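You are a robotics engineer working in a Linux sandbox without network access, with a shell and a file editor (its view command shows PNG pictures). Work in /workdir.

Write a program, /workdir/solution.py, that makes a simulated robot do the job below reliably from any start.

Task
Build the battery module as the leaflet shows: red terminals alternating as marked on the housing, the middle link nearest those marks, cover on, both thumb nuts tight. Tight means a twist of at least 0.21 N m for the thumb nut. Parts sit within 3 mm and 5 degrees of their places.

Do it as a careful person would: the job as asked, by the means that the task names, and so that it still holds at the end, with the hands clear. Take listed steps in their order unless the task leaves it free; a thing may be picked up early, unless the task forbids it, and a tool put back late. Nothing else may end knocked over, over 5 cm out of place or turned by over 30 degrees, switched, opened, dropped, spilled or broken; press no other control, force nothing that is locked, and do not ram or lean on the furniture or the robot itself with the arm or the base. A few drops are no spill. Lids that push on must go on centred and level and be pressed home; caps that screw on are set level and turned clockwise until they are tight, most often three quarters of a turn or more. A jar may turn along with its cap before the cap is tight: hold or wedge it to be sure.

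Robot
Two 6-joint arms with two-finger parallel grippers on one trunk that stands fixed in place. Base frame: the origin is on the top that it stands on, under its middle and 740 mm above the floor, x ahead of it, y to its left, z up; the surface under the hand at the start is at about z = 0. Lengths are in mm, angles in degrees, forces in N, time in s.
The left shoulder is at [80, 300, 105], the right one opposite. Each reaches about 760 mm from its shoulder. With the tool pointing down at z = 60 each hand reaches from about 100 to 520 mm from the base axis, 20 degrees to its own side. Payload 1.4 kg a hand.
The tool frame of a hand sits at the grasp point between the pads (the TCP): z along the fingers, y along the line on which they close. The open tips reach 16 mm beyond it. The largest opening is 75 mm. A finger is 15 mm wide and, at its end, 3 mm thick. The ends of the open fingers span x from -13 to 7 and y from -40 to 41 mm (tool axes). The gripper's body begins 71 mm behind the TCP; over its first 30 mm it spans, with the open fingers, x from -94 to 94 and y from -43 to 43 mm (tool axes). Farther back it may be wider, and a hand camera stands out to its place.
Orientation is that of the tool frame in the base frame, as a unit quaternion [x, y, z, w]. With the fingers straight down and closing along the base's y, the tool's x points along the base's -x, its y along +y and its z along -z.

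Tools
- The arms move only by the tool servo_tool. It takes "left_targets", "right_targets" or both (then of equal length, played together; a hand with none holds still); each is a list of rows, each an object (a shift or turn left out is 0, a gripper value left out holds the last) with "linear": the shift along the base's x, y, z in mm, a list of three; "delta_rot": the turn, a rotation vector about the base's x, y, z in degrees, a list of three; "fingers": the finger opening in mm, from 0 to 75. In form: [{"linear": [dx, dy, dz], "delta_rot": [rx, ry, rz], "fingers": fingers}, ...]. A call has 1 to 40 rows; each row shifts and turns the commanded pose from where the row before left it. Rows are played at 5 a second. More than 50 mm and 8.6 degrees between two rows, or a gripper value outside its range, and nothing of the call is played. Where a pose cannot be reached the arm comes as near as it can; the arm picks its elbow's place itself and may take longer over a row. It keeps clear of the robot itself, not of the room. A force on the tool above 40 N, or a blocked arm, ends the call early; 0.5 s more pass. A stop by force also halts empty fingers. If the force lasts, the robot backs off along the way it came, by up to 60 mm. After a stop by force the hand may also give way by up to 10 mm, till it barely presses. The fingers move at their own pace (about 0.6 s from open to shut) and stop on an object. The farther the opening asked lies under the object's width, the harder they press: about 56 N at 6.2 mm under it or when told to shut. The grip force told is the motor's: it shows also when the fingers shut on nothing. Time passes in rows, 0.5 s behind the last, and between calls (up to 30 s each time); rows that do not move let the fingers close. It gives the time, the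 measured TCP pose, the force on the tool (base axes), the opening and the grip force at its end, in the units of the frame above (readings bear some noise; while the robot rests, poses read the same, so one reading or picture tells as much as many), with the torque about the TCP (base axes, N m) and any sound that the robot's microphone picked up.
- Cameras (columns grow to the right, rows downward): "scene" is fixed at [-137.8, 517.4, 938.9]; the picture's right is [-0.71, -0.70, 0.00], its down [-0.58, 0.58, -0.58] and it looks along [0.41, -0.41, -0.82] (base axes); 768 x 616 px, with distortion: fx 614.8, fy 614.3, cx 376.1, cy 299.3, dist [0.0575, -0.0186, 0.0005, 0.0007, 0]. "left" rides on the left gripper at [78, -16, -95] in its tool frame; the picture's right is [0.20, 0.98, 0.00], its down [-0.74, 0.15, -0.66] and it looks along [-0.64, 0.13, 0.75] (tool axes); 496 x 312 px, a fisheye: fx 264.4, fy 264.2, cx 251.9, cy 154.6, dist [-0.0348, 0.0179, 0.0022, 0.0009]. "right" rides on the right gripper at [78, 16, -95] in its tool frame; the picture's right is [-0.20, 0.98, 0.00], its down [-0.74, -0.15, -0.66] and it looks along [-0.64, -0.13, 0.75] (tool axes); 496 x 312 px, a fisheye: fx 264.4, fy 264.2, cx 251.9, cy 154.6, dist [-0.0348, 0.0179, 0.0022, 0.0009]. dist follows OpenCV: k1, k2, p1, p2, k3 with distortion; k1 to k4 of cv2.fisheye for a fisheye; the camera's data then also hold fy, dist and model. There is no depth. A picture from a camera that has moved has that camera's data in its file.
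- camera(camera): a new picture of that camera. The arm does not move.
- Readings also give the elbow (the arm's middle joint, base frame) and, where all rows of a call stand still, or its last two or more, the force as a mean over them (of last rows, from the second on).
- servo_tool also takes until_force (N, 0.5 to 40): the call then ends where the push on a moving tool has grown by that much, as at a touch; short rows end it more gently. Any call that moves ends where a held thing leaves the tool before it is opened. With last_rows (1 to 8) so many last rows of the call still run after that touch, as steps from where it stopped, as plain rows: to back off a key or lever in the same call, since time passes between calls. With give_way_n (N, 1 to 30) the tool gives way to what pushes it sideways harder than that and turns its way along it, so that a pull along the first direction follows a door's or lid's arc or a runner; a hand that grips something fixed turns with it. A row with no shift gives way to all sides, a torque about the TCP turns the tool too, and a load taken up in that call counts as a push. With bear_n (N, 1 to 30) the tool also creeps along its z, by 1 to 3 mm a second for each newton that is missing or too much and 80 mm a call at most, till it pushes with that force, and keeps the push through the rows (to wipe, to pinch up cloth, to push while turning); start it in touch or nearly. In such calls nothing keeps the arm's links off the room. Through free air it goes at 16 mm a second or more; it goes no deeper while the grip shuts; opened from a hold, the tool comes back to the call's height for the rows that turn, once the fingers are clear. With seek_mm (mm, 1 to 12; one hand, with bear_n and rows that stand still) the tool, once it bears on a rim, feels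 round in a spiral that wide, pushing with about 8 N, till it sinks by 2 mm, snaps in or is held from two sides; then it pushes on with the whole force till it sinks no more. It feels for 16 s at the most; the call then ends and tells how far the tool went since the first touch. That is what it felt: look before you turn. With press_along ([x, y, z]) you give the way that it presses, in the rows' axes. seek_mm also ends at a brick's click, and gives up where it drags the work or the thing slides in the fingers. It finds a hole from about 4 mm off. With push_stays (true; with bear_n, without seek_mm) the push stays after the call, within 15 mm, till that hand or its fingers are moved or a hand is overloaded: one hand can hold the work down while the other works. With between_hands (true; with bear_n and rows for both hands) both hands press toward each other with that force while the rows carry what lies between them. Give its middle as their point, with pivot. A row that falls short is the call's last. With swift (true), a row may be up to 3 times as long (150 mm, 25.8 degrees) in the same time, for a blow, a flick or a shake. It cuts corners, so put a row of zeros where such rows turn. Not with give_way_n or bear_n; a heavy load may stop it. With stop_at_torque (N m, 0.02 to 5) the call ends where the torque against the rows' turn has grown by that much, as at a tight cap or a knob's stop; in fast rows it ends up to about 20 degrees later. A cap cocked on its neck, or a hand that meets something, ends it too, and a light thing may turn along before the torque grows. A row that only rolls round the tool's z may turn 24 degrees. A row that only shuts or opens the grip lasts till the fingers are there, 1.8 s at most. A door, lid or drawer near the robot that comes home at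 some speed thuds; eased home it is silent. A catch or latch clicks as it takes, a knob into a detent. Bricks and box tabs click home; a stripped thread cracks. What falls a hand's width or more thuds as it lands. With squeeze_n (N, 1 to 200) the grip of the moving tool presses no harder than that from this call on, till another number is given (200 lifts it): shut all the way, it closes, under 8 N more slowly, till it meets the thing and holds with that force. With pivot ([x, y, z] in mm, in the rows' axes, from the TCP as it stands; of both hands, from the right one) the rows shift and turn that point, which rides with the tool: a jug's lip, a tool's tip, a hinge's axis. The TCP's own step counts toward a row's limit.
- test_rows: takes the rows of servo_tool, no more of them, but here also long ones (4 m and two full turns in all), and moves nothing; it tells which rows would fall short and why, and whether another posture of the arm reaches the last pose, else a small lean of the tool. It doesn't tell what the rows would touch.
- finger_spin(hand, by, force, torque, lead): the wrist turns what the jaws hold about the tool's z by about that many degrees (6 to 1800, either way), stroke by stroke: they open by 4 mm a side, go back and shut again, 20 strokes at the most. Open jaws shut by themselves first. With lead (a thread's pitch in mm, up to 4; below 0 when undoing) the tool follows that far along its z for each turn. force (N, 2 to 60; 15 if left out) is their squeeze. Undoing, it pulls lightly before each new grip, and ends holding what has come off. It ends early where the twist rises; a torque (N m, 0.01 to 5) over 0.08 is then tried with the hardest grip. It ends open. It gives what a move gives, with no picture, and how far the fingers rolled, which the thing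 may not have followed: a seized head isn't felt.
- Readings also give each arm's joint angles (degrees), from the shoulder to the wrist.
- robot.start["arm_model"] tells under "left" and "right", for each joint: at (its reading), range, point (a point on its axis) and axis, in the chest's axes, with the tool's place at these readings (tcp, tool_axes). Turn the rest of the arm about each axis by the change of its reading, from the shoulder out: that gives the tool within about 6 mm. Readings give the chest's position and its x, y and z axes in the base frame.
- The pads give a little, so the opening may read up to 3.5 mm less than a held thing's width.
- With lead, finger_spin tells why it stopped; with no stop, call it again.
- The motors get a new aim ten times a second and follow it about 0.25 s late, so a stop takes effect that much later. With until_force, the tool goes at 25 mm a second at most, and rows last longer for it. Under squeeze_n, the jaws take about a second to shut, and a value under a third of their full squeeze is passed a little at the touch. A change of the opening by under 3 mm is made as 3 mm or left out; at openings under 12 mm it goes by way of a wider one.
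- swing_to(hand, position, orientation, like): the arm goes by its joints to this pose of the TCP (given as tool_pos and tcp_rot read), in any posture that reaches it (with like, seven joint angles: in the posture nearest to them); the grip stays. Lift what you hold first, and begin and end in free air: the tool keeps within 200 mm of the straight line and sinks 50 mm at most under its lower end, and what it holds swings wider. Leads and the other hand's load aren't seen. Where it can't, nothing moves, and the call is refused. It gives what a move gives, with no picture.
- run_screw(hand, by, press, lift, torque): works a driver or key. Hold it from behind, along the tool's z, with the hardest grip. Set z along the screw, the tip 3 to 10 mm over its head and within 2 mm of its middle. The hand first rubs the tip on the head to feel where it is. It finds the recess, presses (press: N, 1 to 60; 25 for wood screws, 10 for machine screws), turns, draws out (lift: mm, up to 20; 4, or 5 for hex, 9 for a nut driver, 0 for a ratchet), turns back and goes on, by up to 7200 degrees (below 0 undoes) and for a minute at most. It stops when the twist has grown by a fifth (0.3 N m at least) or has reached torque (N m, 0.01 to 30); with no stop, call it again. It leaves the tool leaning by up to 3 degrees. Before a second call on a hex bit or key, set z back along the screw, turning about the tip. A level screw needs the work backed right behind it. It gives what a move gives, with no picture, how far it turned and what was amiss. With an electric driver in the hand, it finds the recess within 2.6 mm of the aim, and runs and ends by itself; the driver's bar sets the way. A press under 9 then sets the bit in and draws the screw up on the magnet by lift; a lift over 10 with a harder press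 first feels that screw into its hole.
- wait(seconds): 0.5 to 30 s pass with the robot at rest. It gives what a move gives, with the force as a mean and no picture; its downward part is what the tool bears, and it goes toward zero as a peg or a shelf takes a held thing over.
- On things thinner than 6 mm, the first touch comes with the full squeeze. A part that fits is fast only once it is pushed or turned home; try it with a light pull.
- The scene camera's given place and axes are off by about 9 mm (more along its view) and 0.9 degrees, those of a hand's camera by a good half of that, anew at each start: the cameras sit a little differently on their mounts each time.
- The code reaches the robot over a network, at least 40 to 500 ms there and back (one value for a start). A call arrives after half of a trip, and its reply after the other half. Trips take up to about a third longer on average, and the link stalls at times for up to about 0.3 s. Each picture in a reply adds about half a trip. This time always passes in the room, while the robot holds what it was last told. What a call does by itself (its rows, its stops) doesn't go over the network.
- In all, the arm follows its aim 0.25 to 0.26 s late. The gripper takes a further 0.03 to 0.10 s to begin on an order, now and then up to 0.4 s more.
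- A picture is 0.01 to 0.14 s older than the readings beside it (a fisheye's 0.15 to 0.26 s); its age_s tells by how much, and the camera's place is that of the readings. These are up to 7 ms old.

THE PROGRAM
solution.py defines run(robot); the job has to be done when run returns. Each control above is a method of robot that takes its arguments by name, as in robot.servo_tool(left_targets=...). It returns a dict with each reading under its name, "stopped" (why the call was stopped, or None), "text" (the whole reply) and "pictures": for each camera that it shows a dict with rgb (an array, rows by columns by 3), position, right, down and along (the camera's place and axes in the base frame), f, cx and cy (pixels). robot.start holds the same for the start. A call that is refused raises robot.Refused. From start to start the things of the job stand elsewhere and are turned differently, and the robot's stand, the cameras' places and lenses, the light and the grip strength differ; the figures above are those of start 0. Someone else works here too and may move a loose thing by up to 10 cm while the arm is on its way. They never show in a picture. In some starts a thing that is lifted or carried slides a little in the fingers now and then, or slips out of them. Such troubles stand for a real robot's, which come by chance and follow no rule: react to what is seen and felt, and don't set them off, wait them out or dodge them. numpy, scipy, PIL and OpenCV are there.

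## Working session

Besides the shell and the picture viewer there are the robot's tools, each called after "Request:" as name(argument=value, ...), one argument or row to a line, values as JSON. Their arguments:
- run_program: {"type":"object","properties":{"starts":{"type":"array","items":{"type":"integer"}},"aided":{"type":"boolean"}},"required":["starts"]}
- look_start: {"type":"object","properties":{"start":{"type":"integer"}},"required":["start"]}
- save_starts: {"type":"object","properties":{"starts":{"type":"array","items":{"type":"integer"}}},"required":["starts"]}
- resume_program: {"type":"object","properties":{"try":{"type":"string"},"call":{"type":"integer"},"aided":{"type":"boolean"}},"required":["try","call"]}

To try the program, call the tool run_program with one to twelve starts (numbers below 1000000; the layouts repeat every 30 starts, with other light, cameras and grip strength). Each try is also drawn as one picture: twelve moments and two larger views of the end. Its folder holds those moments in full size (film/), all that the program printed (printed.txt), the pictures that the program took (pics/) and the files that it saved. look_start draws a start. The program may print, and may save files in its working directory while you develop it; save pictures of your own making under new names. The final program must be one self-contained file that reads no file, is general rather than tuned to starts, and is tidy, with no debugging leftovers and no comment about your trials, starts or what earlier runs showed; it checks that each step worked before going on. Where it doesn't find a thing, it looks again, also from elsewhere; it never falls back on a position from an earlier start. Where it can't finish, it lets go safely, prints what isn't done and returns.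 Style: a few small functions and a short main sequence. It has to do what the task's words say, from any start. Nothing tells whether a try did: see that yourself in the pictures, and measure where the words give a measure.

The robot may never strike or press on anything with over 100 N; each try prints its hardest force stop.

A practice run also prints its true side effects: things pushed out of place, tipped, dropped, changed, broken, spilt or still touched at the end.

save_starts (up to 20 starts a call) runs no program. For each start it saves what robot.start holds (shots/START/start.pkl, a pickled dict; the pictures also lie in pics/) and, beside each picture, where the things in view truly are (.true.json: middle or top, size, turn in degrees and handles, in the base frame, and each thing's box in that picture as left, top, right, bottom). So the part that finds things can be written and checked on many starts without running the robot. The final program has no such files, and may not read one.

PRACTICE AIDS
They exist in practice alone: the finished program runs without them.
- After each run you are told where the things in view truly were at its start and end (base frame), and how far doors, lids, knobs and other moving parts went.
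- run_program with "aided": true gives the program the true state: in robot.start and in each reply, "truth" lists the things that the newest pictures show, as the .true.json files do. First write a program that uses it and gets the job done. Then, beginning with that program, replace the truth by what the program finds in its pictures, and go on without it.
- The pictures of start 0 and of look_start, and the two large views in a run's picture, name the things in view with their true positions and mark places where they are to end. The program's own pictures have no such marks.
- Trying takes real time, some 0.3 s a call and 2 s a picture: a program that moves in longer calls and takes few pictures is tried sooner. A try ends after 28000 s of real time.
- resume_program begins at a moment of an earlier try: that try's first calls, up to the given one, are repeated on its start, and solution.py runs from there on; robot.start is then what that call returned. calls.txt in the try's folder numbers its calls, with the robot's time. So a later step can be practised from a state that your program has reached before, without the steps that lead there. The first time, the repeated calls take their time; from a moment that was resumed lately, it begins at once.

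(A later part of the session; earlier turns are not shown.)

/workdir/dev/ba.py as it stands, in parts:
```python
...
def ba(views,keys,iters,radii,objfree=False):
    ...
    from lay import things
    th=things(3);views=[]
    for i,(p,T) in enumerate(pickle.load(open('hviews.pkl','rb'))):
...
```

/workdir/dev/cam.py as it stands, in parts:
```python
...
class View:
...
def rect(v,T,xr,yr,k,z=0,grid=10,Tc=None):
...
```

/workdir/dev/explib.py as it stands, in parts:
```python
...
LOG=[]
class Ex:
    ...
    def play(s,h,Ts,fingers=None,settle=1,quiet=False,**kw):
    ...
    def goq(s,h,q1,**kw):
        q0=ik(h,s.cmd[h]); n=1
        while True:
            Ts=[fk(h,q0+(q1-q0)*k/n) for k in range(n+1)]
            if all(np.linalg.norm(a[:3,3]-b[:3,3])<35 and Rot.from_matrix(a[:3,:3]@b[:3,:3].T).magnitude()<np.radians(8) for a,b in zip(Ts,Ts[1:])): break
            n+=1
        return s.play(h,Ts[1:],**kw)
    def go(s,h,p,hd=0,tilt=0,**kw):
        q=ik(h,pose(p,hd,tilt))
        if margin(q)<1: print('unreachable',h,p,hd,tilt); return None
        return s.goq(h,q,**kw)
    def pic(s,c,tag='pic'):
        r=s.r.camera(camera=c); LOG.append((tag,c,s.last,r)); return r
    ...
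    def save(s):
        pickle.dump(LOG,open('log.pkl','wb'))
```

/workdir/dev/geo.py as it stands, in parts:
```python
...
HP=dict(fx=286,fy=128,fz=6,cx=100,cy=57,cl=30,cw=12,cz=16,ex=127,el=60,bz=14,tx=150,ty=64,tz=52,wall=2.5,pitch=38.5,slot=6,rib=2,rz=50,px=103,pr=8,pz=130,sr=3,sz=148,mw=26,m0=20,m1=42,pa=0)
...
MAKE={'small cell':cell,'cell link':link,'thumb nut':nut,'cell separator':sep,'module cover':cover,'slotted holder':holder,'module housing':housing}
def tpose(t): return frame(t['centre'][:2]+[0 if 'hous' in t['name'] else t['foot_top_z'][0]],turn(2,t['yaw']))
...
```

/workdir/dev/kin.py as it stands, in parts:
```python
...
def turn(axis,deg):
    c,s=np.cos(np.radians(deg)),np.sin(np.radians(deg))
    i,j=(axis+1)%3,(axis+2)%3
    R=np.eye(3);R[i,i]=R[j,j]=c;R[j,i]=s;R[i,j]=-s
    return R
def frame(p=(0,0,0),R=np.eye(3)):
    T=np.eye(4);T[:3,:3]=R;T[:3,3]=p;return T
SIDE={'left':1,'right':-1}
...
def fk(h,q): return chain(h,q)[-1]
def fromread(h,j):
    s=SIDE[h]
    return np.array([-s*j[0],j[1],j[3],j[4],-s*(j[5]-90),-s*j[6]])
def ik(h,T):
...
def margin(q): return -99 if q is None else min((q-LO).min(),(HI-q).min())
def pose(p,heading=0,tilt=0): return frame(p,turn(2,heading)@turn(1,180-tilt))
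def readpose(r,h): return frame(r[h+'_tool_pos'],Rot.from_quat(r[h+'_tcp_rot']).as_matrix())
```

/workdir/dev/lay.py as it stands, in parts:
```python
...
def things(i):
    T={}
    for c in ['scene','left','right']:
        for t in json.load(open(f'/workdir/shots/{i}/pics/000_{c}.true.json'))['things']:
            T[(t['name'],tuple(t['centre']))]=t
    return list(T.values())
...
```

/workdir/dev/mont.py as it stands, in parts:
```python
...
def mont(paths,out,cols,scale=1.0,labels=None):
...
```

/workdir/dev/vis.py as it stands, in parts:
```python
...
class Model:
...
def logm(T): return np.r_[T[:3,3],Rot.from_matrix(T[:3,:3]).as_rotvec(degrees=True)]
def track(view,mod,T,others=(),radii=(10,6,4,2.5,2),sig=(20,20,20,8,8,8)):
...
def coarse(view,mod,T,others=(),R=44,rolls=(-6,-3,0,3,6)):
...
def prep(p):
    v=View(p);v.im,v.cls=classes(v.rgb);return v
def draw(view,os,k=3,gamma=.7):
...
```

View /workdir/dev/a.png

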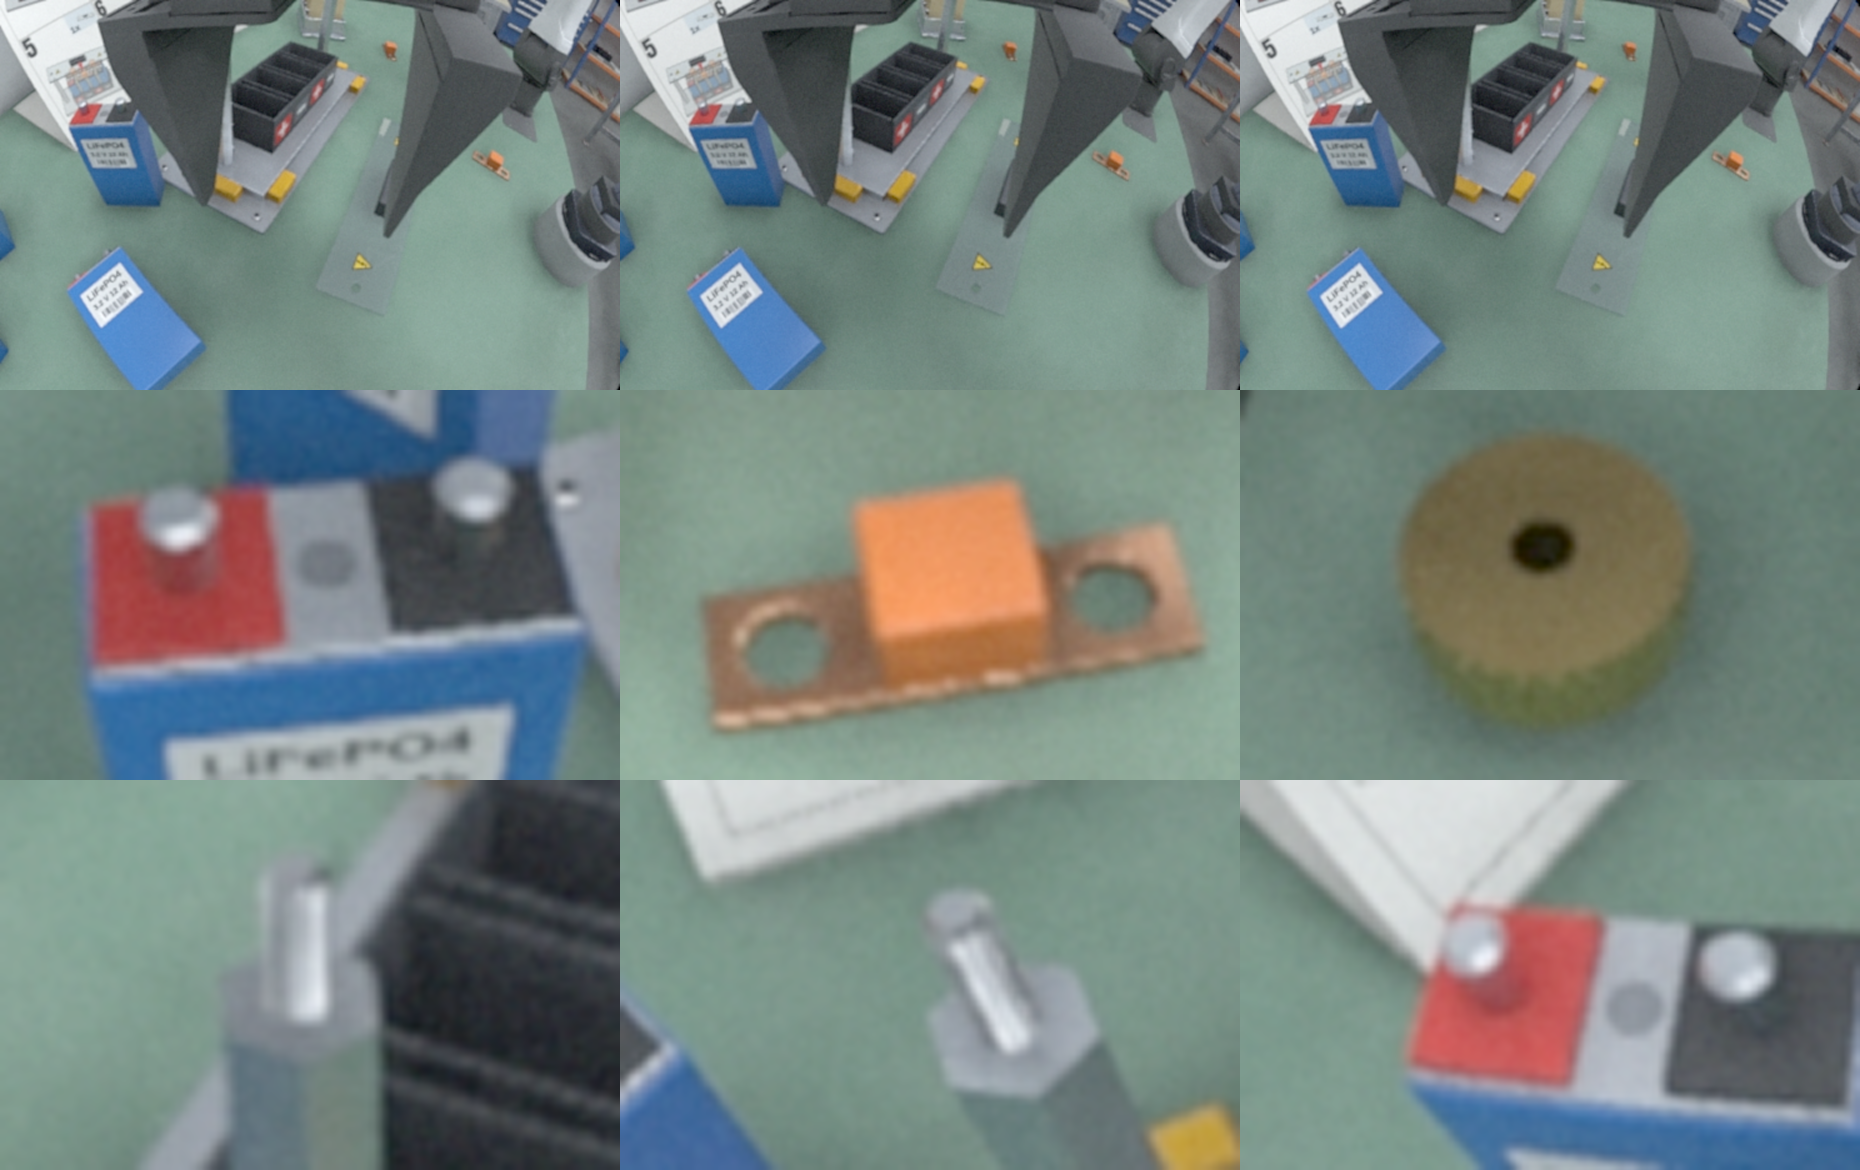

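```bash
cd /workdir/dev; sed -i "s/th=things(3);/th=[t for t in things(3) if t['name'] in MAKE];/" ba.py; time python3 ba.py
```

```text
[0.86 0.86 0.89 0.83 0.84 0.84 0.87 0.86 0.89 0.91 0.94 0.86 0.92 0.83]
fx=287.60(0.22) fy=127.32(0.14) cx=100.04(0.13) cy=57.03(0.10) cl=28.78(0.27) cw=11.85(0.17) cz=16.94(0.17) ex=127.53(0.10) el=58.76(0.32) bz=15.26(0.13) tx=148.57(0.12) ty=64.62(0.11) tz=54.68(0.11) wall=3.34(0.12) pitch=38.06(0.08) slot=5.44(0.54) rib=2.69(0.28) rz=52.18(0.40) px=102.91(0.11) pr=7.29(0.06) pz=132.20(0.26) sz=146.58(0.22) mw=28.91(0.28) m0=22.34(0.26) m1=44.64(0.23) ch=96.09(0.14)
[0.84 0.85 0.91 0.86 0.81 0.84 0.86 0.85 0.84 0.91 0.9  0.81 0.9  0.89 0.95 0.93 0.91 0.95 0.85]
fx=287.44(0.20) fy=127.34(0.14) cx=99.98(0.11) cy=57.06(0.07) cl=28.73(0.21) cw=11.94(0.14) cz=17.03(0.11) ex=127.62(0.09) el=58.78(0.24) bz=15.09(0.09) tx=148.98(0.09) ty=64.83(0.07) tz=55.10(0.08) wall=3.47(0.08) pitch=38.29(0.04) slot=5.15(0.27) rib=2.94(0.15) rz=52.23(0.28) px=102.43(0.08) pr=7.25(0.04) pz=132.31(0.19) sz=146.62(0.22) mw=28.06(0.08) m0=22.84(0.10) m1=44.66(0.10) ch=96.05(0.12)
real	0m21.664s
user	0m40.428s
sys	0m0.355s
```

View /workdir/dev/a.png

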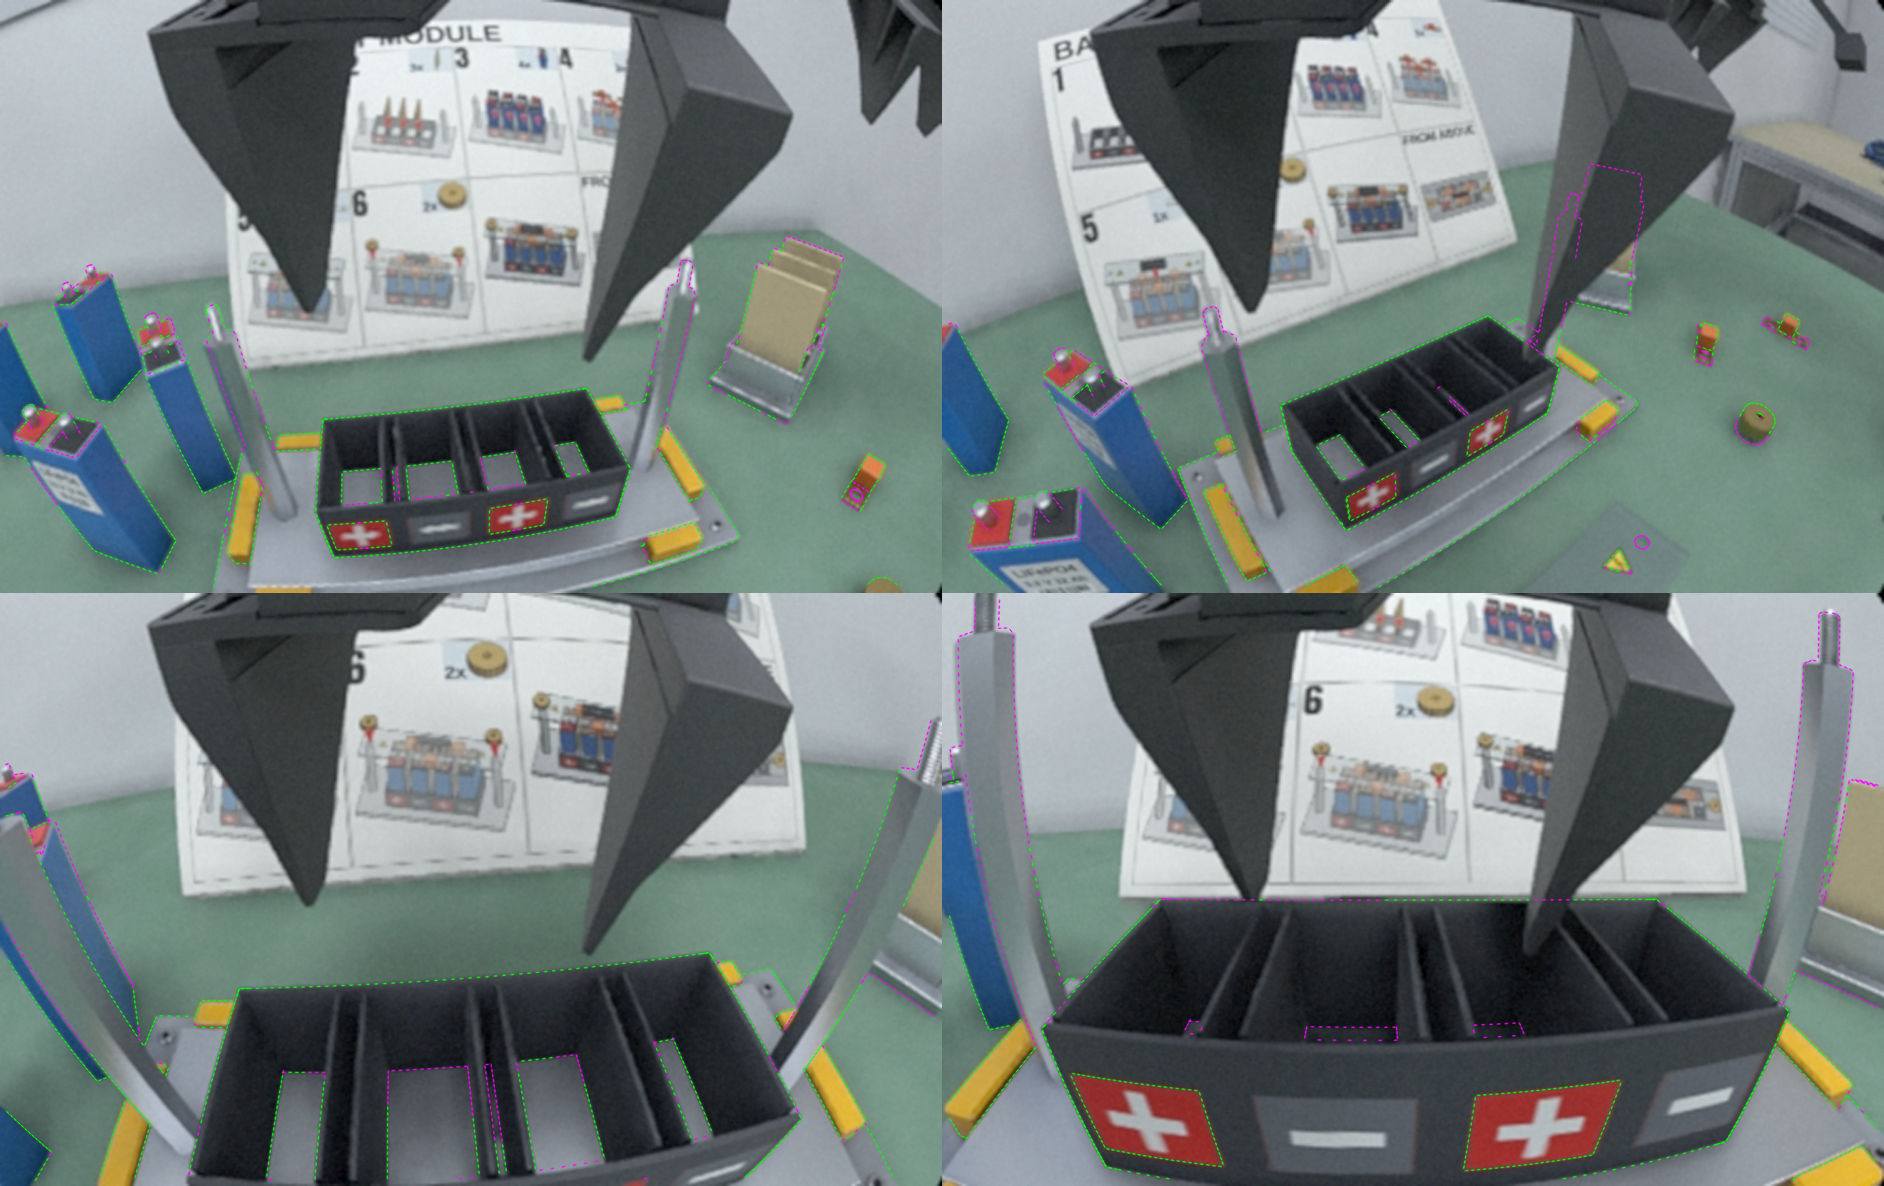

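```bash
cd /workdir/dev; cat > t2.py <<'E'
from ba import *
from lay import things
hv=pickle.load(open('hviews.pkl','rb'));hb=pickle.load(open('hba.pkl','rb'))
H=frame((373,0,0),turn(2,-90));ims=[]
for i in (14,15):
    v=prep(hv[i][0]);v.rgb=(np.clip((v.rgb/255.)**.6*2.2,0,1)*255).astype(np.uint8)
    ims.append(rect(v,H,(-80,80),(-38,38),8,54,Tc=inv(hb[i][0])))
mont(ims,'a.png',1)
L=pickle.load(open('../runs/005_start3/log.pkl','rb'))
th=[t for t in things(3) if t['name'] in MAKE];views=[]
for tag,h,c,r in L:
    if tag in('cell','sep','link','nut'):
        v=prep(list(r['pictures'].values())[0]);objs=[(t['name'],tpose(t)) for t in th if not(tag in('sep','link') and t['centre'][:2]==[356,209])]
        M=Model([(app(P,a),app(P,b),m) for n,P in objs for a,b,m in MAKE[n](HP).solids])
        T=coarse(v,M,inv(v.T));T,q,o=track(v,M,T@frame(),radii=(12,10,8,6,4,3),sig=(100,)*3+(10,)*3)
        views.append(dict(v=v,T=T,objs=objs,tag=tag))
keys='ch clid tl tw tc tp tr cx_ cy_ ll lw lt kl kw kz hx hr nr nh nhr st sw sh ox oy oz wx wy wz'.split()
ba(views,keys,12,[4,4,4,3,3,3,2.5,2])
json.dump(HP,open('dims2.json','w'))
mont([draw(V['v'],V['os'],1.9) for V in [views[i] for i in (1,7,10,15)]],'b.png',2)
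E
python3 t2.py
```

```text
[0.91 0.92 0.94 0.9  0.94 0.94 0.92 0.97 0.95 0.77 0.87 0.92 0.81 0.85 0.83 0.96 0.91 0.84]
ch=95.65(0.13) clid=1.87(0.14) tl=20.31(0.12) tw=21.30(0.13) tc=16.02(0.05) tp=15.73(0.13) tr=3.18(0.10) cx_=25.40(0.08) cy_=54.81(0.11) ll=56.04(0.22) lw=16.99(0.17) lt=0.12(0.20) kl=17.27(0.15) kw=16.55(0.17) kz=14.65(0.19) hx=19.06(0.15) hr=4.84(0.11) nr=14.29(0.12) nh=13.78(0.38) nhr=3.13(0.15) st=3.82(0.22) sw=53.69(0.38) sh=92.32(0.38) ox=122.58(0.36) oy=69.41(0.50) oz=7.57(0.66) wx=98.68(0.71) wy=68.81(0.60) wz=31.66(0.53)
```

View /workdir/dev/a.png

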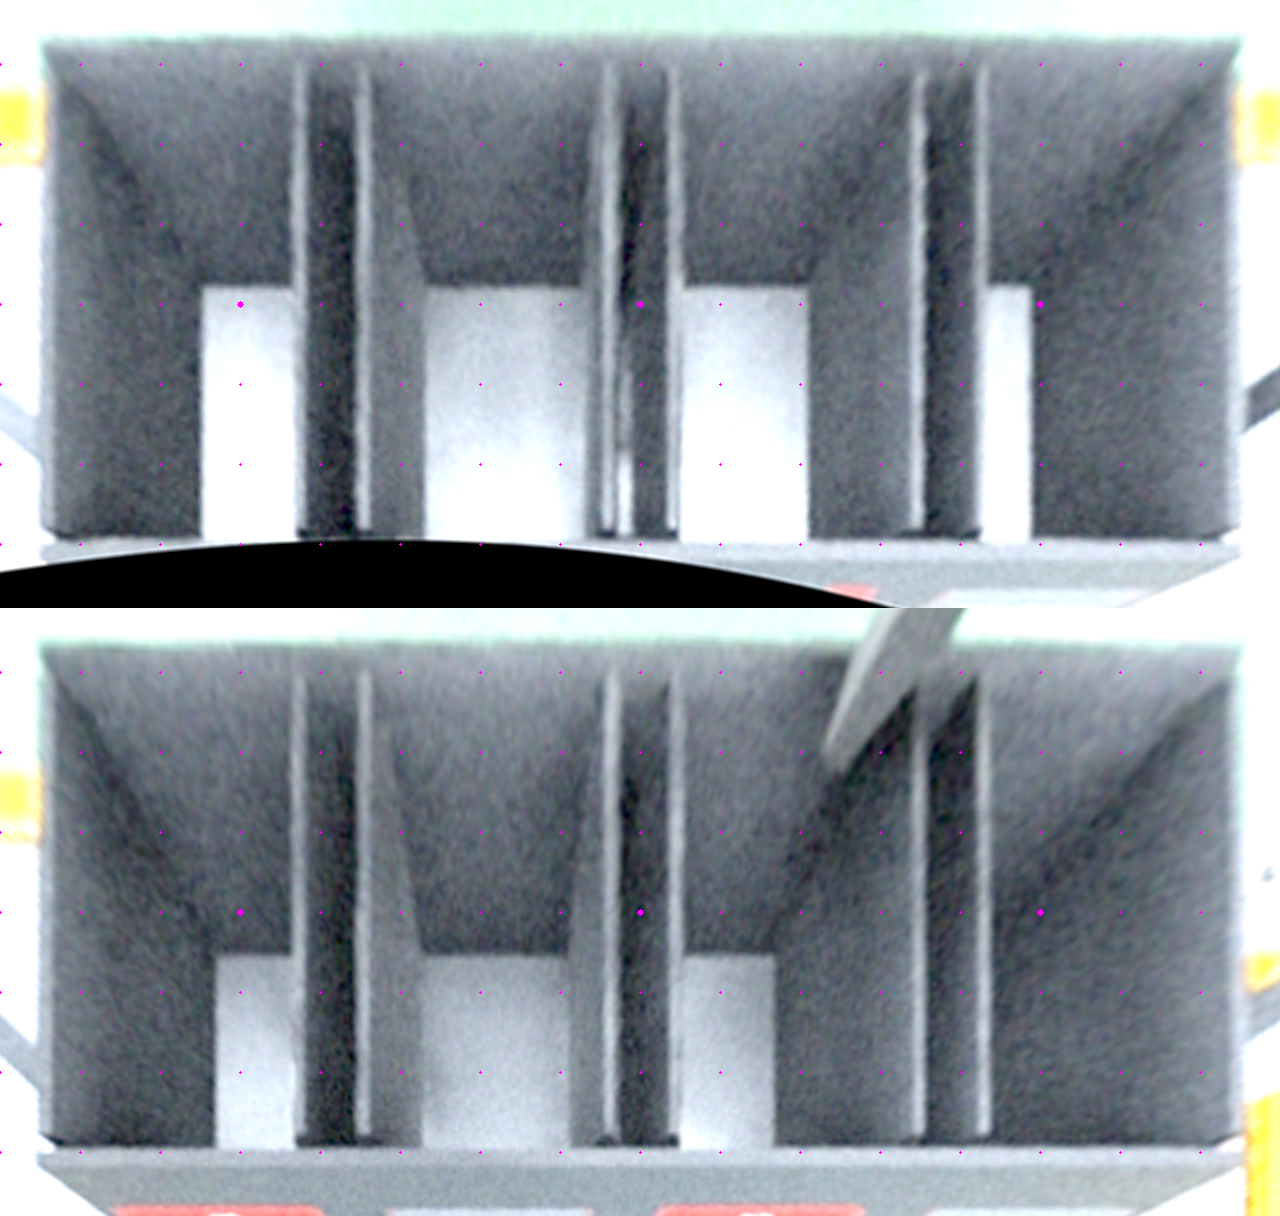

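View /workdir/dev/b.png

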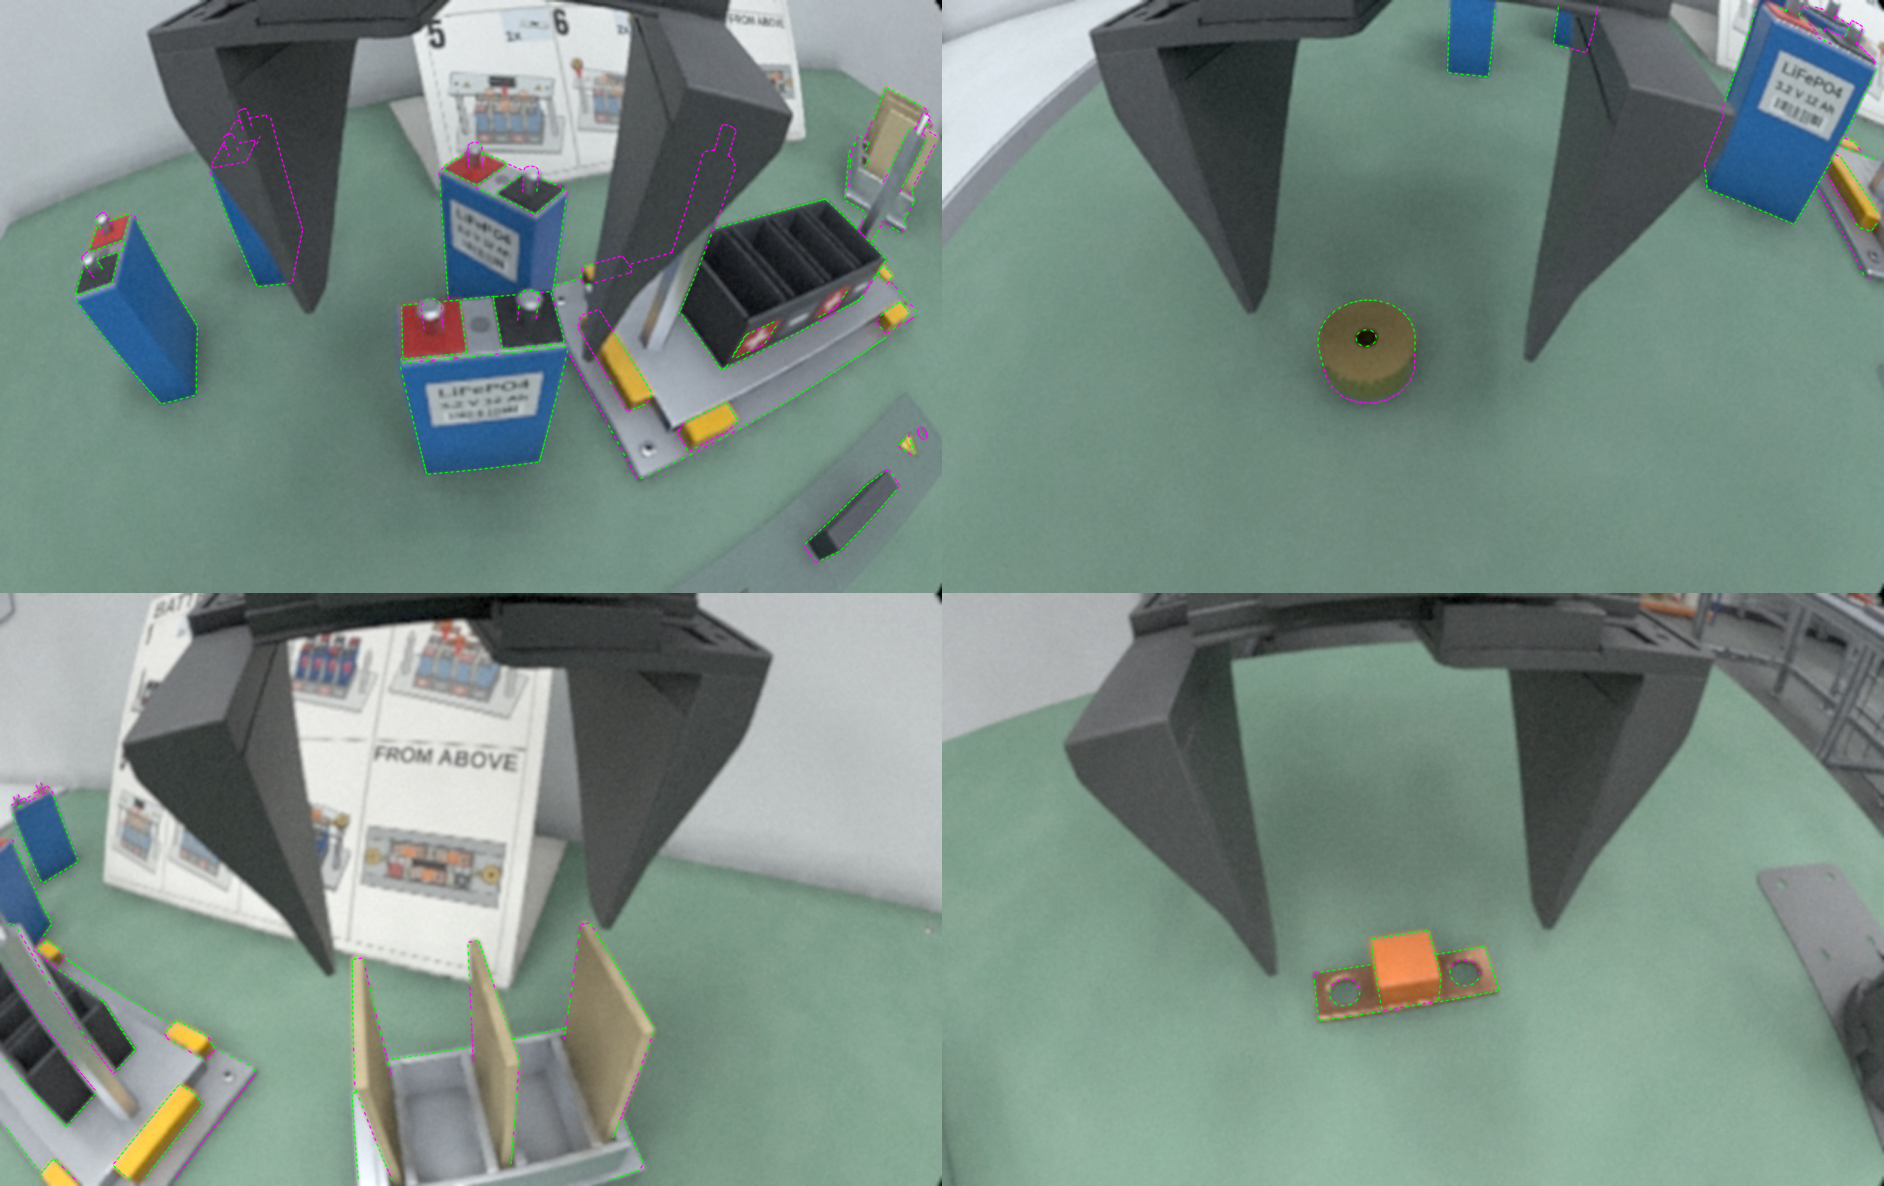

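```bash
cd /workdir/dev; cat > t3.py <<'E'
from ba import *
from lay import things
import glob
# camera mounts as given
for i in (0,1,2,3):
    s=pickle.load(open(f'../shots/{i}/start.pkl','rb'))
    for h in SIDE:
        T=fk(h,fromread(h,s['arm_model'][h]['at']));C=inv(T)@View(s['pictures'][h]).T
        print(i,h,C[:3,3],Rot.from_matrix(C[:3,:3]).as_rotvec(degrees=True),s['pictures'][h]['f'],s['pictures'][h]['cx'])
L=pickle.load(open('../runs/005_start3/log.pkl','rb'))
th=[t for t in things(3) if t['name'] in MAKE];out=[]
s=L[0][3];MT={h:inv(fk(h,fromread(h,s['arm_model'][h]['at'])))@View(s['pictures'][h]).T for h in SIDE}
prevq={}
for k,(tag,h,c,r) in enumerate(L):
    if tag in('cell','sep','housing'):
        v=prep(list(r['pictures'].values())[0]);objs=[(t['name'],tpose(t)) for t in th if not(h=='right' and t['centre'][:2]==[356,209])]
        M=Model([(app(P,a),app(P,b),m) for n,P in objs for a,b,m in MAKE[n](HP).solids])
        T=coarse(v,M,inv(v.T));T,q,o=track(v,M,T@frame(),radii=(12,10,8,6,4,3,2,2),sig=(100,)*3+(10,)*3)
        Tr=v.T@inv(MT[h]);Tt=inv(T)@inv(MT[h]);q0=ik(h,Tr)
        print(h[0],round(q,2),q0.round(0),'dq',ik(h,Tt)-q0,'lag',(q0-ik(h,L[k-1][2])).round(1),'dp',(Tt-Tr)[:3,3].round(1))
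        out.append((h,Tr,Tt,q))
pickle.dump(out,open('cal1.pkl','wb'))
E
python3 t3.py
```

```text
0 left [ 77.55 -14.55 -94.75] [-34.43 -28.    74.61] 264.4 251.9
0 right [ 79.01  16.36 -95.78] [-29.6  -36.28  96.73] 264.4 251.9
1 left [ 78.47 -18.11 -94.79] [-34.41 -28.04  74.62] 264.4 251.9
1 right [ 76.61  15.65 -95.82] [-29.57 -36.32  96.76] 264.4 251.9
2 left [ 77.26 -17.38 -94.47] [-34.4  -27.98  74.73] 264.4 251.9
2 right [ 77.28  17.09 -95.78] [-29.56 -36.23  96.85] 264.4 251.9
3 left [ 76.84 -14.84 -94.89] [-34.23 -27.91  74.78] 264.4 251.9
3 right [ 78.81  16.83 -95.65] [-29.38 -36.19  96.89] 264.4 251.9
l 0.59 [-50.  22.  64.  70. -25. -44.] dq [-0.68  2.44 -0.99  2.07 -2.51  1.54] lag [-0.  -0.9  1.1 -0.5  0.6  0.4] dp [  0.3   4.1 -12.3]
l 0.64 [-52.  22.  62.  78. -22. -48.] dq [-0.56  2.56 -1.27  2.44 -2.73  1.15] lag [ 0.3 -0.4  0.6 -0.3 -0.6  0.6] dp [  1.4   5.5 -10.7]
l 0.69 [-53.  19.  68.  76. -12. -32.] dq [-0.62  1.99 -0.4   2.24 -2.75  0.98] lag [ 0.4  1.5 -1.1  0.9 -0.7 -0.7] dp [ -0.1   7.6 -11. ]
l 0.64 [-45.   8.  81.  71.  -0.  -1.] dq [-0.97  1.25  0.46  1.88 -2.66  1.  ] lag [-0.2  0.9 -0.4  0.5 -0.5 -0.6] dp [-3.4  7.5 -9.8]
l 0.52 [-39.  10.  77.  70.   8.  19.] dq [-1.02  0.38  1.33  1.54 -2.84  0.82] lag [-0.2 -1.   1.1  0.4 -0.4 -0.3] dp [ -5.8   8.  -10.6]
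l 0.5 [-31.  13.  75.  77.  16.  46.] dq [-0.66  0.22  1.32  1.55 -2.53  0.99] lag [ 0.  -1.3  1.5 -0.9 -0.4 -0.5] dp [-6.3  8.4 -8.9]
l 0.52 [-15.  13.  76.  83.  28.  73.] dq [-0.76  0.35  0.78  1.73 -2.56  0.52] lag [ 0.3  0.6 -0.3 -0.6 -0.5 -0.3] dp [-8.   5.3 -7.8]
l 0.51 [-26.   3.  86.  76.  10.  33.] dq [-0.56  0.02  1.83  1.01 -2.18  0.89] lag [ 0.6  0.6 -0.3  0.4  0.5  0.7] dp [-7.   7.9 -9. ]
l 0.63 [-45.   2.  88.  77.  -2.  -9.] dq [-0.95  0.66  1.3   1.22 -2.71  0.7 ] lag [ 0.4  0.8 -0.4 -0.7  0.8  0.7] dp [-3.5  8.7 -8.9]
l 0.67 [-60.  14.  74.  79. -21. -57.] dq [-0.88  1.56  0.57  1.38 -3.18  1.01] lag [ 0.4 -1.   1.3 -1.   0.8  0.7] dp [  0.8   7.3 -10.8]
l 0.57 [-41.  22.  62.  71.   1.   3.] dq [-1.03  1.12  0.47  1.88 -2.75  0.74] lag [-0.1 -1.5  1.6  0.2 -0.4 -0.7] dp [ -4.8   5.7 -11.7]
l 0.59 [-15.  15.  80.  80.  -1. -14.] dq [-1.89  1.26 -0.27  1.9  -2.22 -0.16] lag [-0.1  1.3 -0.7 -0.5  0.4  0.5] dp [-6.9 -2.1 -4.6]
l 0.52 [-18.  10.  90.  76.   1.  11.] dq [-1.24  0.41  0.9   1.31 -2.37 -0.09] lag [ 0.5  1.  -0.3  0.6 -0.3 -0.4] dp [-8.1  3.3 -4.2]
l 0.45 [ -3.  -6. 106.  75.   8.  56.] dq [-1.    0.16  1.4   0.99 -1.76  0.61] lag [ 0.   0.8 -0.8  0.6 -0.3 -0.3] dp [-9.   1.9 -5.9]
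l 0.55 [  1.  15.  84.  73.  -4. -28.] dq [-2.43  2.39 -2.11  3.34 -2.03 -0.68] lag [-0.5 -0.9  1.1  0.1  0.6  0.6] dp [-4.8 -8.6 -3.8]
l 0.52 [10. 26. 69. 75.  1.  9.] dq [-2.29 -0.78  2.08  0.79 -2.31 -0.79] lag [-0.4 -0.9  0.7 -0.4 -0.7 -0.8] dp [ -9.7 -10.6  -3.7]
l 0.58 [12.  3. 96. 56.  5. 11.] dq [-2.32  0.54  1.21  1.08 -2.28 -0.71] lag [-0.5  0.  -0.6  0.4 -0.7 -0.5] dp [ -7.3  -9.4 -10.6]
r 0.51 [50. 22. 64. 72. 25. 44.] dq [ 1.59 -0.94  1.57 -1.15  1.03  0.09] lag [-0.4 -0.8  1.   0.9 -1.4 -0. ] dp [-6.9  5.5  0.2]
r 0.58 [52. 22. 62. 79. 22. 49.] dq [ 1.04  0.24 -0.52 -0.02  0.22  0.07] lag [-0.3 -0.4  0.6 -0.1 -0.2  0.1] dp [-3.9  6.   1.1]
r 0.61 [46.  9. 81. 72.  0.  1.] dq [ 2.29 -1.72  1.83 -1.6   1.53  0.86] lag [ 0.6  1.5 -1.   1.1  0.3  1.4] dp [-8.1  5.7  1.7]
r 0.6 [ 32.  14.  74.  77. -15. -45.] dq [ 1.07 -2.85  3.32 -2.77  0.67 -0.11] lag [ 1.  -0.5  0.5 -0.3  1.3  2. ] dp [-4.8  2.5  2.3]
r 0.51 [ 16.  14.  75.  82. -28. -71.] dq [ 0.02 -3.23  3.46 -2.62 -0.04 -0.88] lag [ 0.9  1.2 -0.7 -0.7  1.3  1.8] dp [-3.6 -1.   3.3]
r 0.49 [45.  3. 87. 78.  2. 10.] dq [ 1.79 -1.    0.6  -0.79  0.68  0.37] lag [-0.1  1.7 -1.2  1.1 -0.9  0. ] dp [-5.1  5.   2.1]
r 0.55 [  5.  12.  83.  74.  -6. -26.] dq [ 0.18 -3.08  3.   -2.07  0.   -0.52] lag [ 0.3 -0.2  0.4  1.5  0.8  1.2] dp [-4.7  0.3  3.4]
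r 0.55 [  4.  23.  73.  73.  -6. -26.] dq [ 0.18 -2.95  3.57 -2.62 -0.14 -0.81] lag [ 0.6 -0.  -0.1  1.6  0.8  1.1] dp [-3.6  0.8  2.7]
r 0.48 [-1. 21. 76. 74.  2. 19.] dq [ 0.16 -3.22  2.65 -1.84 -0.9  -1.73] lag [ 0.1  1.2 -0.4 -0.3 -0.9 -0.1] dp [-4.4  2.4  7.6]
r 0.4 [ 5. 22. 74. 79.  8. 63.] dq [-0.8  -0.67 -0.38 -0.46 -1.75 -1.2 ] lag [-0.6 -1.4  1.9 -0.9 -1.2 -0.2] dp [ 2.3 -0.2  6.4]
```

```bash
cd /workdir; python3 - <<'E'
s=open('dev/explib.py').read()
s=s.replace("        return s.goq(h,q,**kw)","""        if not s.ok(h,q): return None
        return s.goq(h,q,**kw)
    def ok(s,h,q):
        A=s.cmd[h];q0=ik(h,A);rows=[]
        for k in range(1,9):
            T=fk(h,q0+(q-q0)*k/8)
            rows.append({'linear':list(T[:3,3]-A[:3,3]),'delta_rot':list(Rot.from_matrix(T[:3,:3]@A[:3,:3].T).as_rotvec(degrees=True))});A=T
        t=s.r.test_rows(**{h+'_targets':rows})['text']
        if 'fall short' in t: print('skip',t[:150]); return False
        return True""")
open('dev/explib.py','w').write(s)
E
cat dev/kin.py dev/explib.py > solution.py; cat >> solution.py <<'E'
def run(robot):
    np.set_printoptions(precision=2,suppress=True,linewidth=200)
    e=Ex(robot);rng=np.random.default_rng(1)
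    L,R='left','right'
    e.go(L,[400,300,230],0,35); e.go(R,[400,-300,230],0,35)
    # friction feed-forward
    for h in (L,R):
        q=ik(h,e.cmd[h]);d=np.array([.4,.9,.8,.7,.5,.4])
        for k in range(24):
            q1=q+rng.normal(0,1,6)*[.5,1.5,3][k%3];s=np.sign(q1-q)
            e.play(h,[fk(h,q+(q1-q)*f+d*s) for f in ((.0,.5,1) if k<12 else (0,.25,.5,.7,.85,.95,1))],quiet=True);LOG[-1]=('ff',h,(q,q1,ik(h,e.cmd[h])),LOG[-1][3]);q=q1
    for h,sg in ((L,1),(R,-1)):
        n=0
        while n<22:
            p=np.array([rng.uniform(170,400),sg*rng.uniform(-60,330),rng.uniform(190,230)])
            hd=np.degrees(np.arctan2(-p[1],400-p[0]))+rng.uniform(-30,30);t=rng.uniform(10,35)
            cam=p-110*np.array([np.cos(np.radians(hd)),np.sin(np.radians(hd)),0])
            if np.hypot(*(cam[:2]-(373,0)))<150 or margin(ik(h,pose(p,hd,t)))<3: continue
            if e.go(h,p,hd,t,settle=2,quiet=True):
                e.pic(h,'cal');n+=1
                if n%6==0:
                    q=ik(h,e.cmd[h])
                    for s in (1,-1):
                        e.goq(h,q+s*np.array([3,-2,2,-2,3,4]),quiet=True);e.goq(h,q,settle=2,quiet=True);e.pic(h,'cal')
        e.go(h,[400,sg*300,230],0,35)
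    e.go(L,[250,130,230],-90,45)
    for p,hd,t in [([250,-90,200],0,20),([280,-90,170],0,0),([250,-90,170],90,5),([250,-100,220],90,45),([290,-100,170],-30,5)]:
        if e.go(R,p,hd,t): e.pic(L,'gripL'); e.pic(R,'gripR')
    e.go(R,[250,-200,200],0,20)
    for w in (75,56,40,26,16,4,0):
        for h in (L,R):
            r=e.play(h,[e.cmd[h]]*4,fingers=w,quiet=True);e.pic(h,'fing');print(w,r[h+'_grip_width'],r[h+'_grasp_force'])
    e.save()
E
```

```text
(no output)
```

Request:
run_program(
  starts=[3],
)

```text
start 3: the program ran to its end; ended at 385 s after 272 calls; force stops 0; side effects: none; picture: runs/006_start3/film.png
truly, at the start (base frame, mm): small cell middle [432.0, 171.0, 54.0], turned 120.0 degrees; small cell middle [356.0, 209.0, 54.0], turned 167.0 degrees; small cell middle [532.0, 294.0, 54.0], turned 77.0 degrees; small cell middle [460.0, 370.0, 54.0], turned 90.0 degrees; cell separator middle [426.0, -239.0, 55.0], turned -59.0 degrees; cell link middle [117.0, -77.0, 9.0], turned -7.0 degrees; cell separator middle [448.0, -274.0, 55.0], turned -58.0 degrees; cell link middle [310.0, -264.0, 9.0], turned -66.0 degrees; cell separator middle [470.0, -310.0, 55.0], turned -58.0 degrees; cell link middle [253.0, -368.0, 9.0], turned -176.0 degrees; module cover middle [230.0, 49.0, 13.0], turned 94.0 degrees; thumb nut middle [226.0, 382.0, 8.0], turned 89.0 degrees; thumb nut middle [228.0, -199.0, 8.0], turned -173.0 degrees; slotted holder middle [448.0, -274.0, 17.0], turned -58.0 degrees; module housing middle [373.0, 0.0, 77.0], turned -90.0 degrees; leaflet middle [637.0, -40.0, 133.0], turned -89.0 degrees
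truly, at the end (base frame, mm): small cell middle [432.0, 171.0, 54.0], turned 120.0 degrees; small cell middle [356.0, 209.0, 54.0], turned 167.0 degrees; small cell middle [532.0, 294.0, 54.0], turned 77.0 degrees; small cell middle [460.0, 370.0, 54.0], turned 90.0 degrees; cell separator middle [426.0, -239.0, 55.0], turned -59.0 degrees; cell link middle [117.0, -77.0, 9.0], turned -7.0 degrees; cell separator middle [448.0, -274.0, 55.0], turned -58.0 degrees; cell link middle [310.0, -264.0, 9.0], turned -66.0 degrees; cell separator middle [470.0, -310.0, 55.0], turned -58.0 degrees; cell link middle [253.0, -368.0, 9.0], turned -176.0 degrees; module cover middle [230.0, 49.0, 13.0], turned 94.0 degrees; thumb nut middle [226.0, 382.0, 8.0], turned 89.0 degrees; thumb nut middle [228.0, -199.0, 8.0], turned -173.0 degrees; module housing middle [373.0, 0.0, 77.0], turned -90.0 degrees; slotted holder middle [448.0, -274.0, 17.0], turned -58.0 degrees; leaflet middle [637.0, -40.0, 133.0], turned -89.0 degrees
left [400. 300. 230.] err [-2.1 -3.6 -0.1] dq [-0.4  0.3 -0.5  1.   0.4 -0.5] F [3.6, -1.4, 3.4] None [] 2.4
right [ 400. -300.  230.] err [-1.9  3.1  0.7] dq [ 0.3  0.4 -0.7  1.2 -0.3  0.6] F [2.2, 2.2, 4.1] None [] 5.1
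left [400. 300. 230.] err [ 0.2 -0.3 -1.8] dq [-0.3  1.  -0.9  1.1 -0.7 -1.1] F [5.1, -1.5, 5.0] None [] 215.9
right [ 400. -300.  230.] err [-5.6  1.  -3.9] dq [ 0.1 -0.3  0.8  0.8 -0.5 -0.9] F [-6.1, 0.5, -4.6] None [] 318.0
left [250. 130. 230.] err [7.2 1.3 1. ] dq [ 0.5  0.5 -0.5 -0.9 -0.7 -0.9] F [4.8, 0.5, 3.8] None [] 322.0
right [250. -90. 200.] err [ 0.  -0.  -1.2] dq [-0.5 -0.7  1.  -1.1 -1.1 -1.1] F [-2.7, -3.5, -3.7] None [] 325.5
unreachable right [280, -90, 170] 0 0
right [250. -90. 170.] err [ 1.  -3.1 -0.1] dq [-0.4 -0.6  0.6 -0.4  0.5  0.8] F [-3.8, -5.0, -3.3] None [] 331.0
right [ 250. -100.  220.] err [ 0.4 -0.7  0.3] dq [ 0.4  0.9 -1.2  1.3  1.1  0.3] F [2.8, 2.8, 4.4] None [] 335.4
right [ 290. -100.  170.] err [-0.2 -1.5  0.4] dq [-0.5 -0.5  0.6 -0.5 -0.7 -1.1] F [-4.5, -4.5, -4.4] None [] 341.9
right [ 250. -200.  200.] err [-1.5  2.   0.9] dq [-0.1  0.7 -0.8  0.9 -0.8  0.6] F [1.2, 2.8, 2.6] None [] 345.9
75 75.0 0.0
75 75.0 0.1
56 56.0 0.0
56 56.0 0.2
40 40.0 0.1
40 40.0 0.0
26 26.0 0.1
26 26.0 0.0
16 16.0 0.0
16 16.0 0.1
4 4.1 0.0
4 4.1 0.1
0 0.0 39.1
0 0.0 38.1
```

```bash
cd /workdir/dev; cat > t4.py <<'E'
from ba import *
from lay import things
L=pickle.load(open('../runs/006_start3/log.pkl','rb'))
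def qm(r,h):
    a=fromread(h,r[h+'_joint angles']);T=readpose(r,h)
    f=lambda q:np.r_[(q-a)/.03,(fk(h,q)-T)[:3,3]/.06,logm(inv(T)@fk(h,q))[3:]/.04]
    from scipy.optimize import least_squares
    return least_squares(f,a).x
for hand in SIDE:
  F=[(c,qm(r,h),r) for tag,h,c,r in L if tag=='ff' and h==hand]
  for sl in (slice(0,12),slice(12,24)):
    E=np.array([(q-c[2]) for c,q,r in F[sl]]);S=np.array([np.sign(c[1]-c[0]) for c,q,r in F[sl]]);A=np.array([abs(c[1]-c[0]) for c,q,r in F[sl]])
    for s in(1,-1): print(hand,s,'lag',np.array([E[(S[:,j]==s)&(A[:,j]>.5),j].mean() for j in range(6)]),np.array([E[(S[:,j]==s)&(A[:,j]>.5),j].std() for j in range(6)]))
    P=np.array([(fk(hand,q)-fk(hand,c[1]))[:3,3] for c,q,r in F[sl]]);print(' pos',P.mean(0),P.std(0))
s=L[0][3];MT={h:inv(readpose(s,h))@View(s['pictures'][h]).T for h in SIDE}
th=[t for t in things(3) if t['name'] in MAKE];out=[]
M=Model([(app(tpose(t),a),app(tpose(t),b),m) for t in th for a,b,m in MAKE[t['name']](HP).solids]);H=frame((373,0,0),turn(2,-90))
M=Model([(app(inv(H),a),app(inv(H),b),m) for a,b,m in M.solids])
for k,(tag,h,c,r) in enumerate(L):
    if tag=='cal':
        v=prep(list(r['pictures'].values())[0])
        T=coarse(v,M,inv(v.T)@H);T,q,o=track(v,M,T,radii=(12,10,8,6,4,3,2,2),sig=(100,)*3+(10,)*3)
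        out.append((h,fk(h,qm(c,h)),v.T,H@inv(T),q,ik(h,L[k-1][2])))
        if k%5==0:print(h,round(q,2),logm(inv(out[-1][1])@v.T))
pickle.dump(out,open('cal2.pkl','wb'))
def ims(t): return [(255*(list(r['pictures'].values())[0]['rgb'][::-1,::-1,::-1]/255.)**.6).astype(np.uint8) for tag,h,c,r in L if tag==t]
mont(ims('gripL')+ims('gripR')[1:3]+ims('fing')[6:13:2],'a.png',4,.95)
E
python3 t4.py
```

```text
left 1 lag [-0.43 -0.6  -0.73 -0.63 -0.73 -0.57] [0.09 0.24 0.16 0.22 0.13 0.09]
left -1 lag [0.37 0.82 0.61 0.86 0.57 0.47] [0.03 0.2  0.25 0.16 0.01 0.14]
 pos [ 0.07 -0.17 -0.79] [0.6  0.46 1.11]
left 1 lag [-0.59 -0.57 -0.76 -0.51 -0.66 -0.52] [0.03 0.   0.12 0.27 0.15 0.17]
left -1 lag [0.38 0.9  0.63 0.73 0.47 0.53] [0.01 0.13 0.27 0.   0.05 0.11]
 pos [ 0.53  0.14 -1.1 ] [1.18 0.85 1.19]
right 1 lag [-0.29 -0.8  -0.05 -1.12 -0.6  -0.67] [0.14 0.   0.   0.05 0.21 0.06]
right -1 lag [0.26 0.14 1.03 0.89 0.37 0.52] [0.08 0.32 0.23 0.13 0.15 0.15]
 pos [-1.43  0.25 -0.3 ] [2.12 0.81 1.96]
right 1 lag [-0.24 -0.55 -0.21 -0.95 -0.66 -0.62] [0.05 0.2  0.   0.38 0.23 0.  ]
right -1 lag [0.36 0.48 0.78 1.23 0.55 0.49] [0.09 0.05 0.39 0.1  0.03 0.12]
 pos [-0.46  0.89  0.67] [3.12 1.1  3.03]
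left 0.61 [ 77.7  -14.39 -94.68 -34.13 -28.07  74.81]
left 0.59 [ 77.76 -14.51 -94.77 -34.23 -27.92  74.72]
left 0.69 [ 77.22 -14.7  -94.63 -34.24 -27.93  74.65]
left 0.61 [ 78.49 -14.52 -94.89 -34.24 -28.08  74.77]
left 0.58 [ 78.18 -14.55 -95.   -34.17 -28.04  74.68]
left 0.65 [ 77.24 -14.66 -94.64 -34.24 -27.91  74.6 ]
right 0.54 [ 77.34  17.16 -95.27 -29.55 -36.16  96.96]
right 0.54 [ 76.96  17.17 -95.56 -29.63 -36.16  96.83]
right 0.57 [ 77.55  16.91 -95.35 -29.56 -36.03  96.83]
right 0.6 [ 77.94  17.26 -95.73 -29.33 -36.37  96.98]
right 0.56 [ 77.8   17.07 -95.71 -29.56 -36.07  96.82]
```

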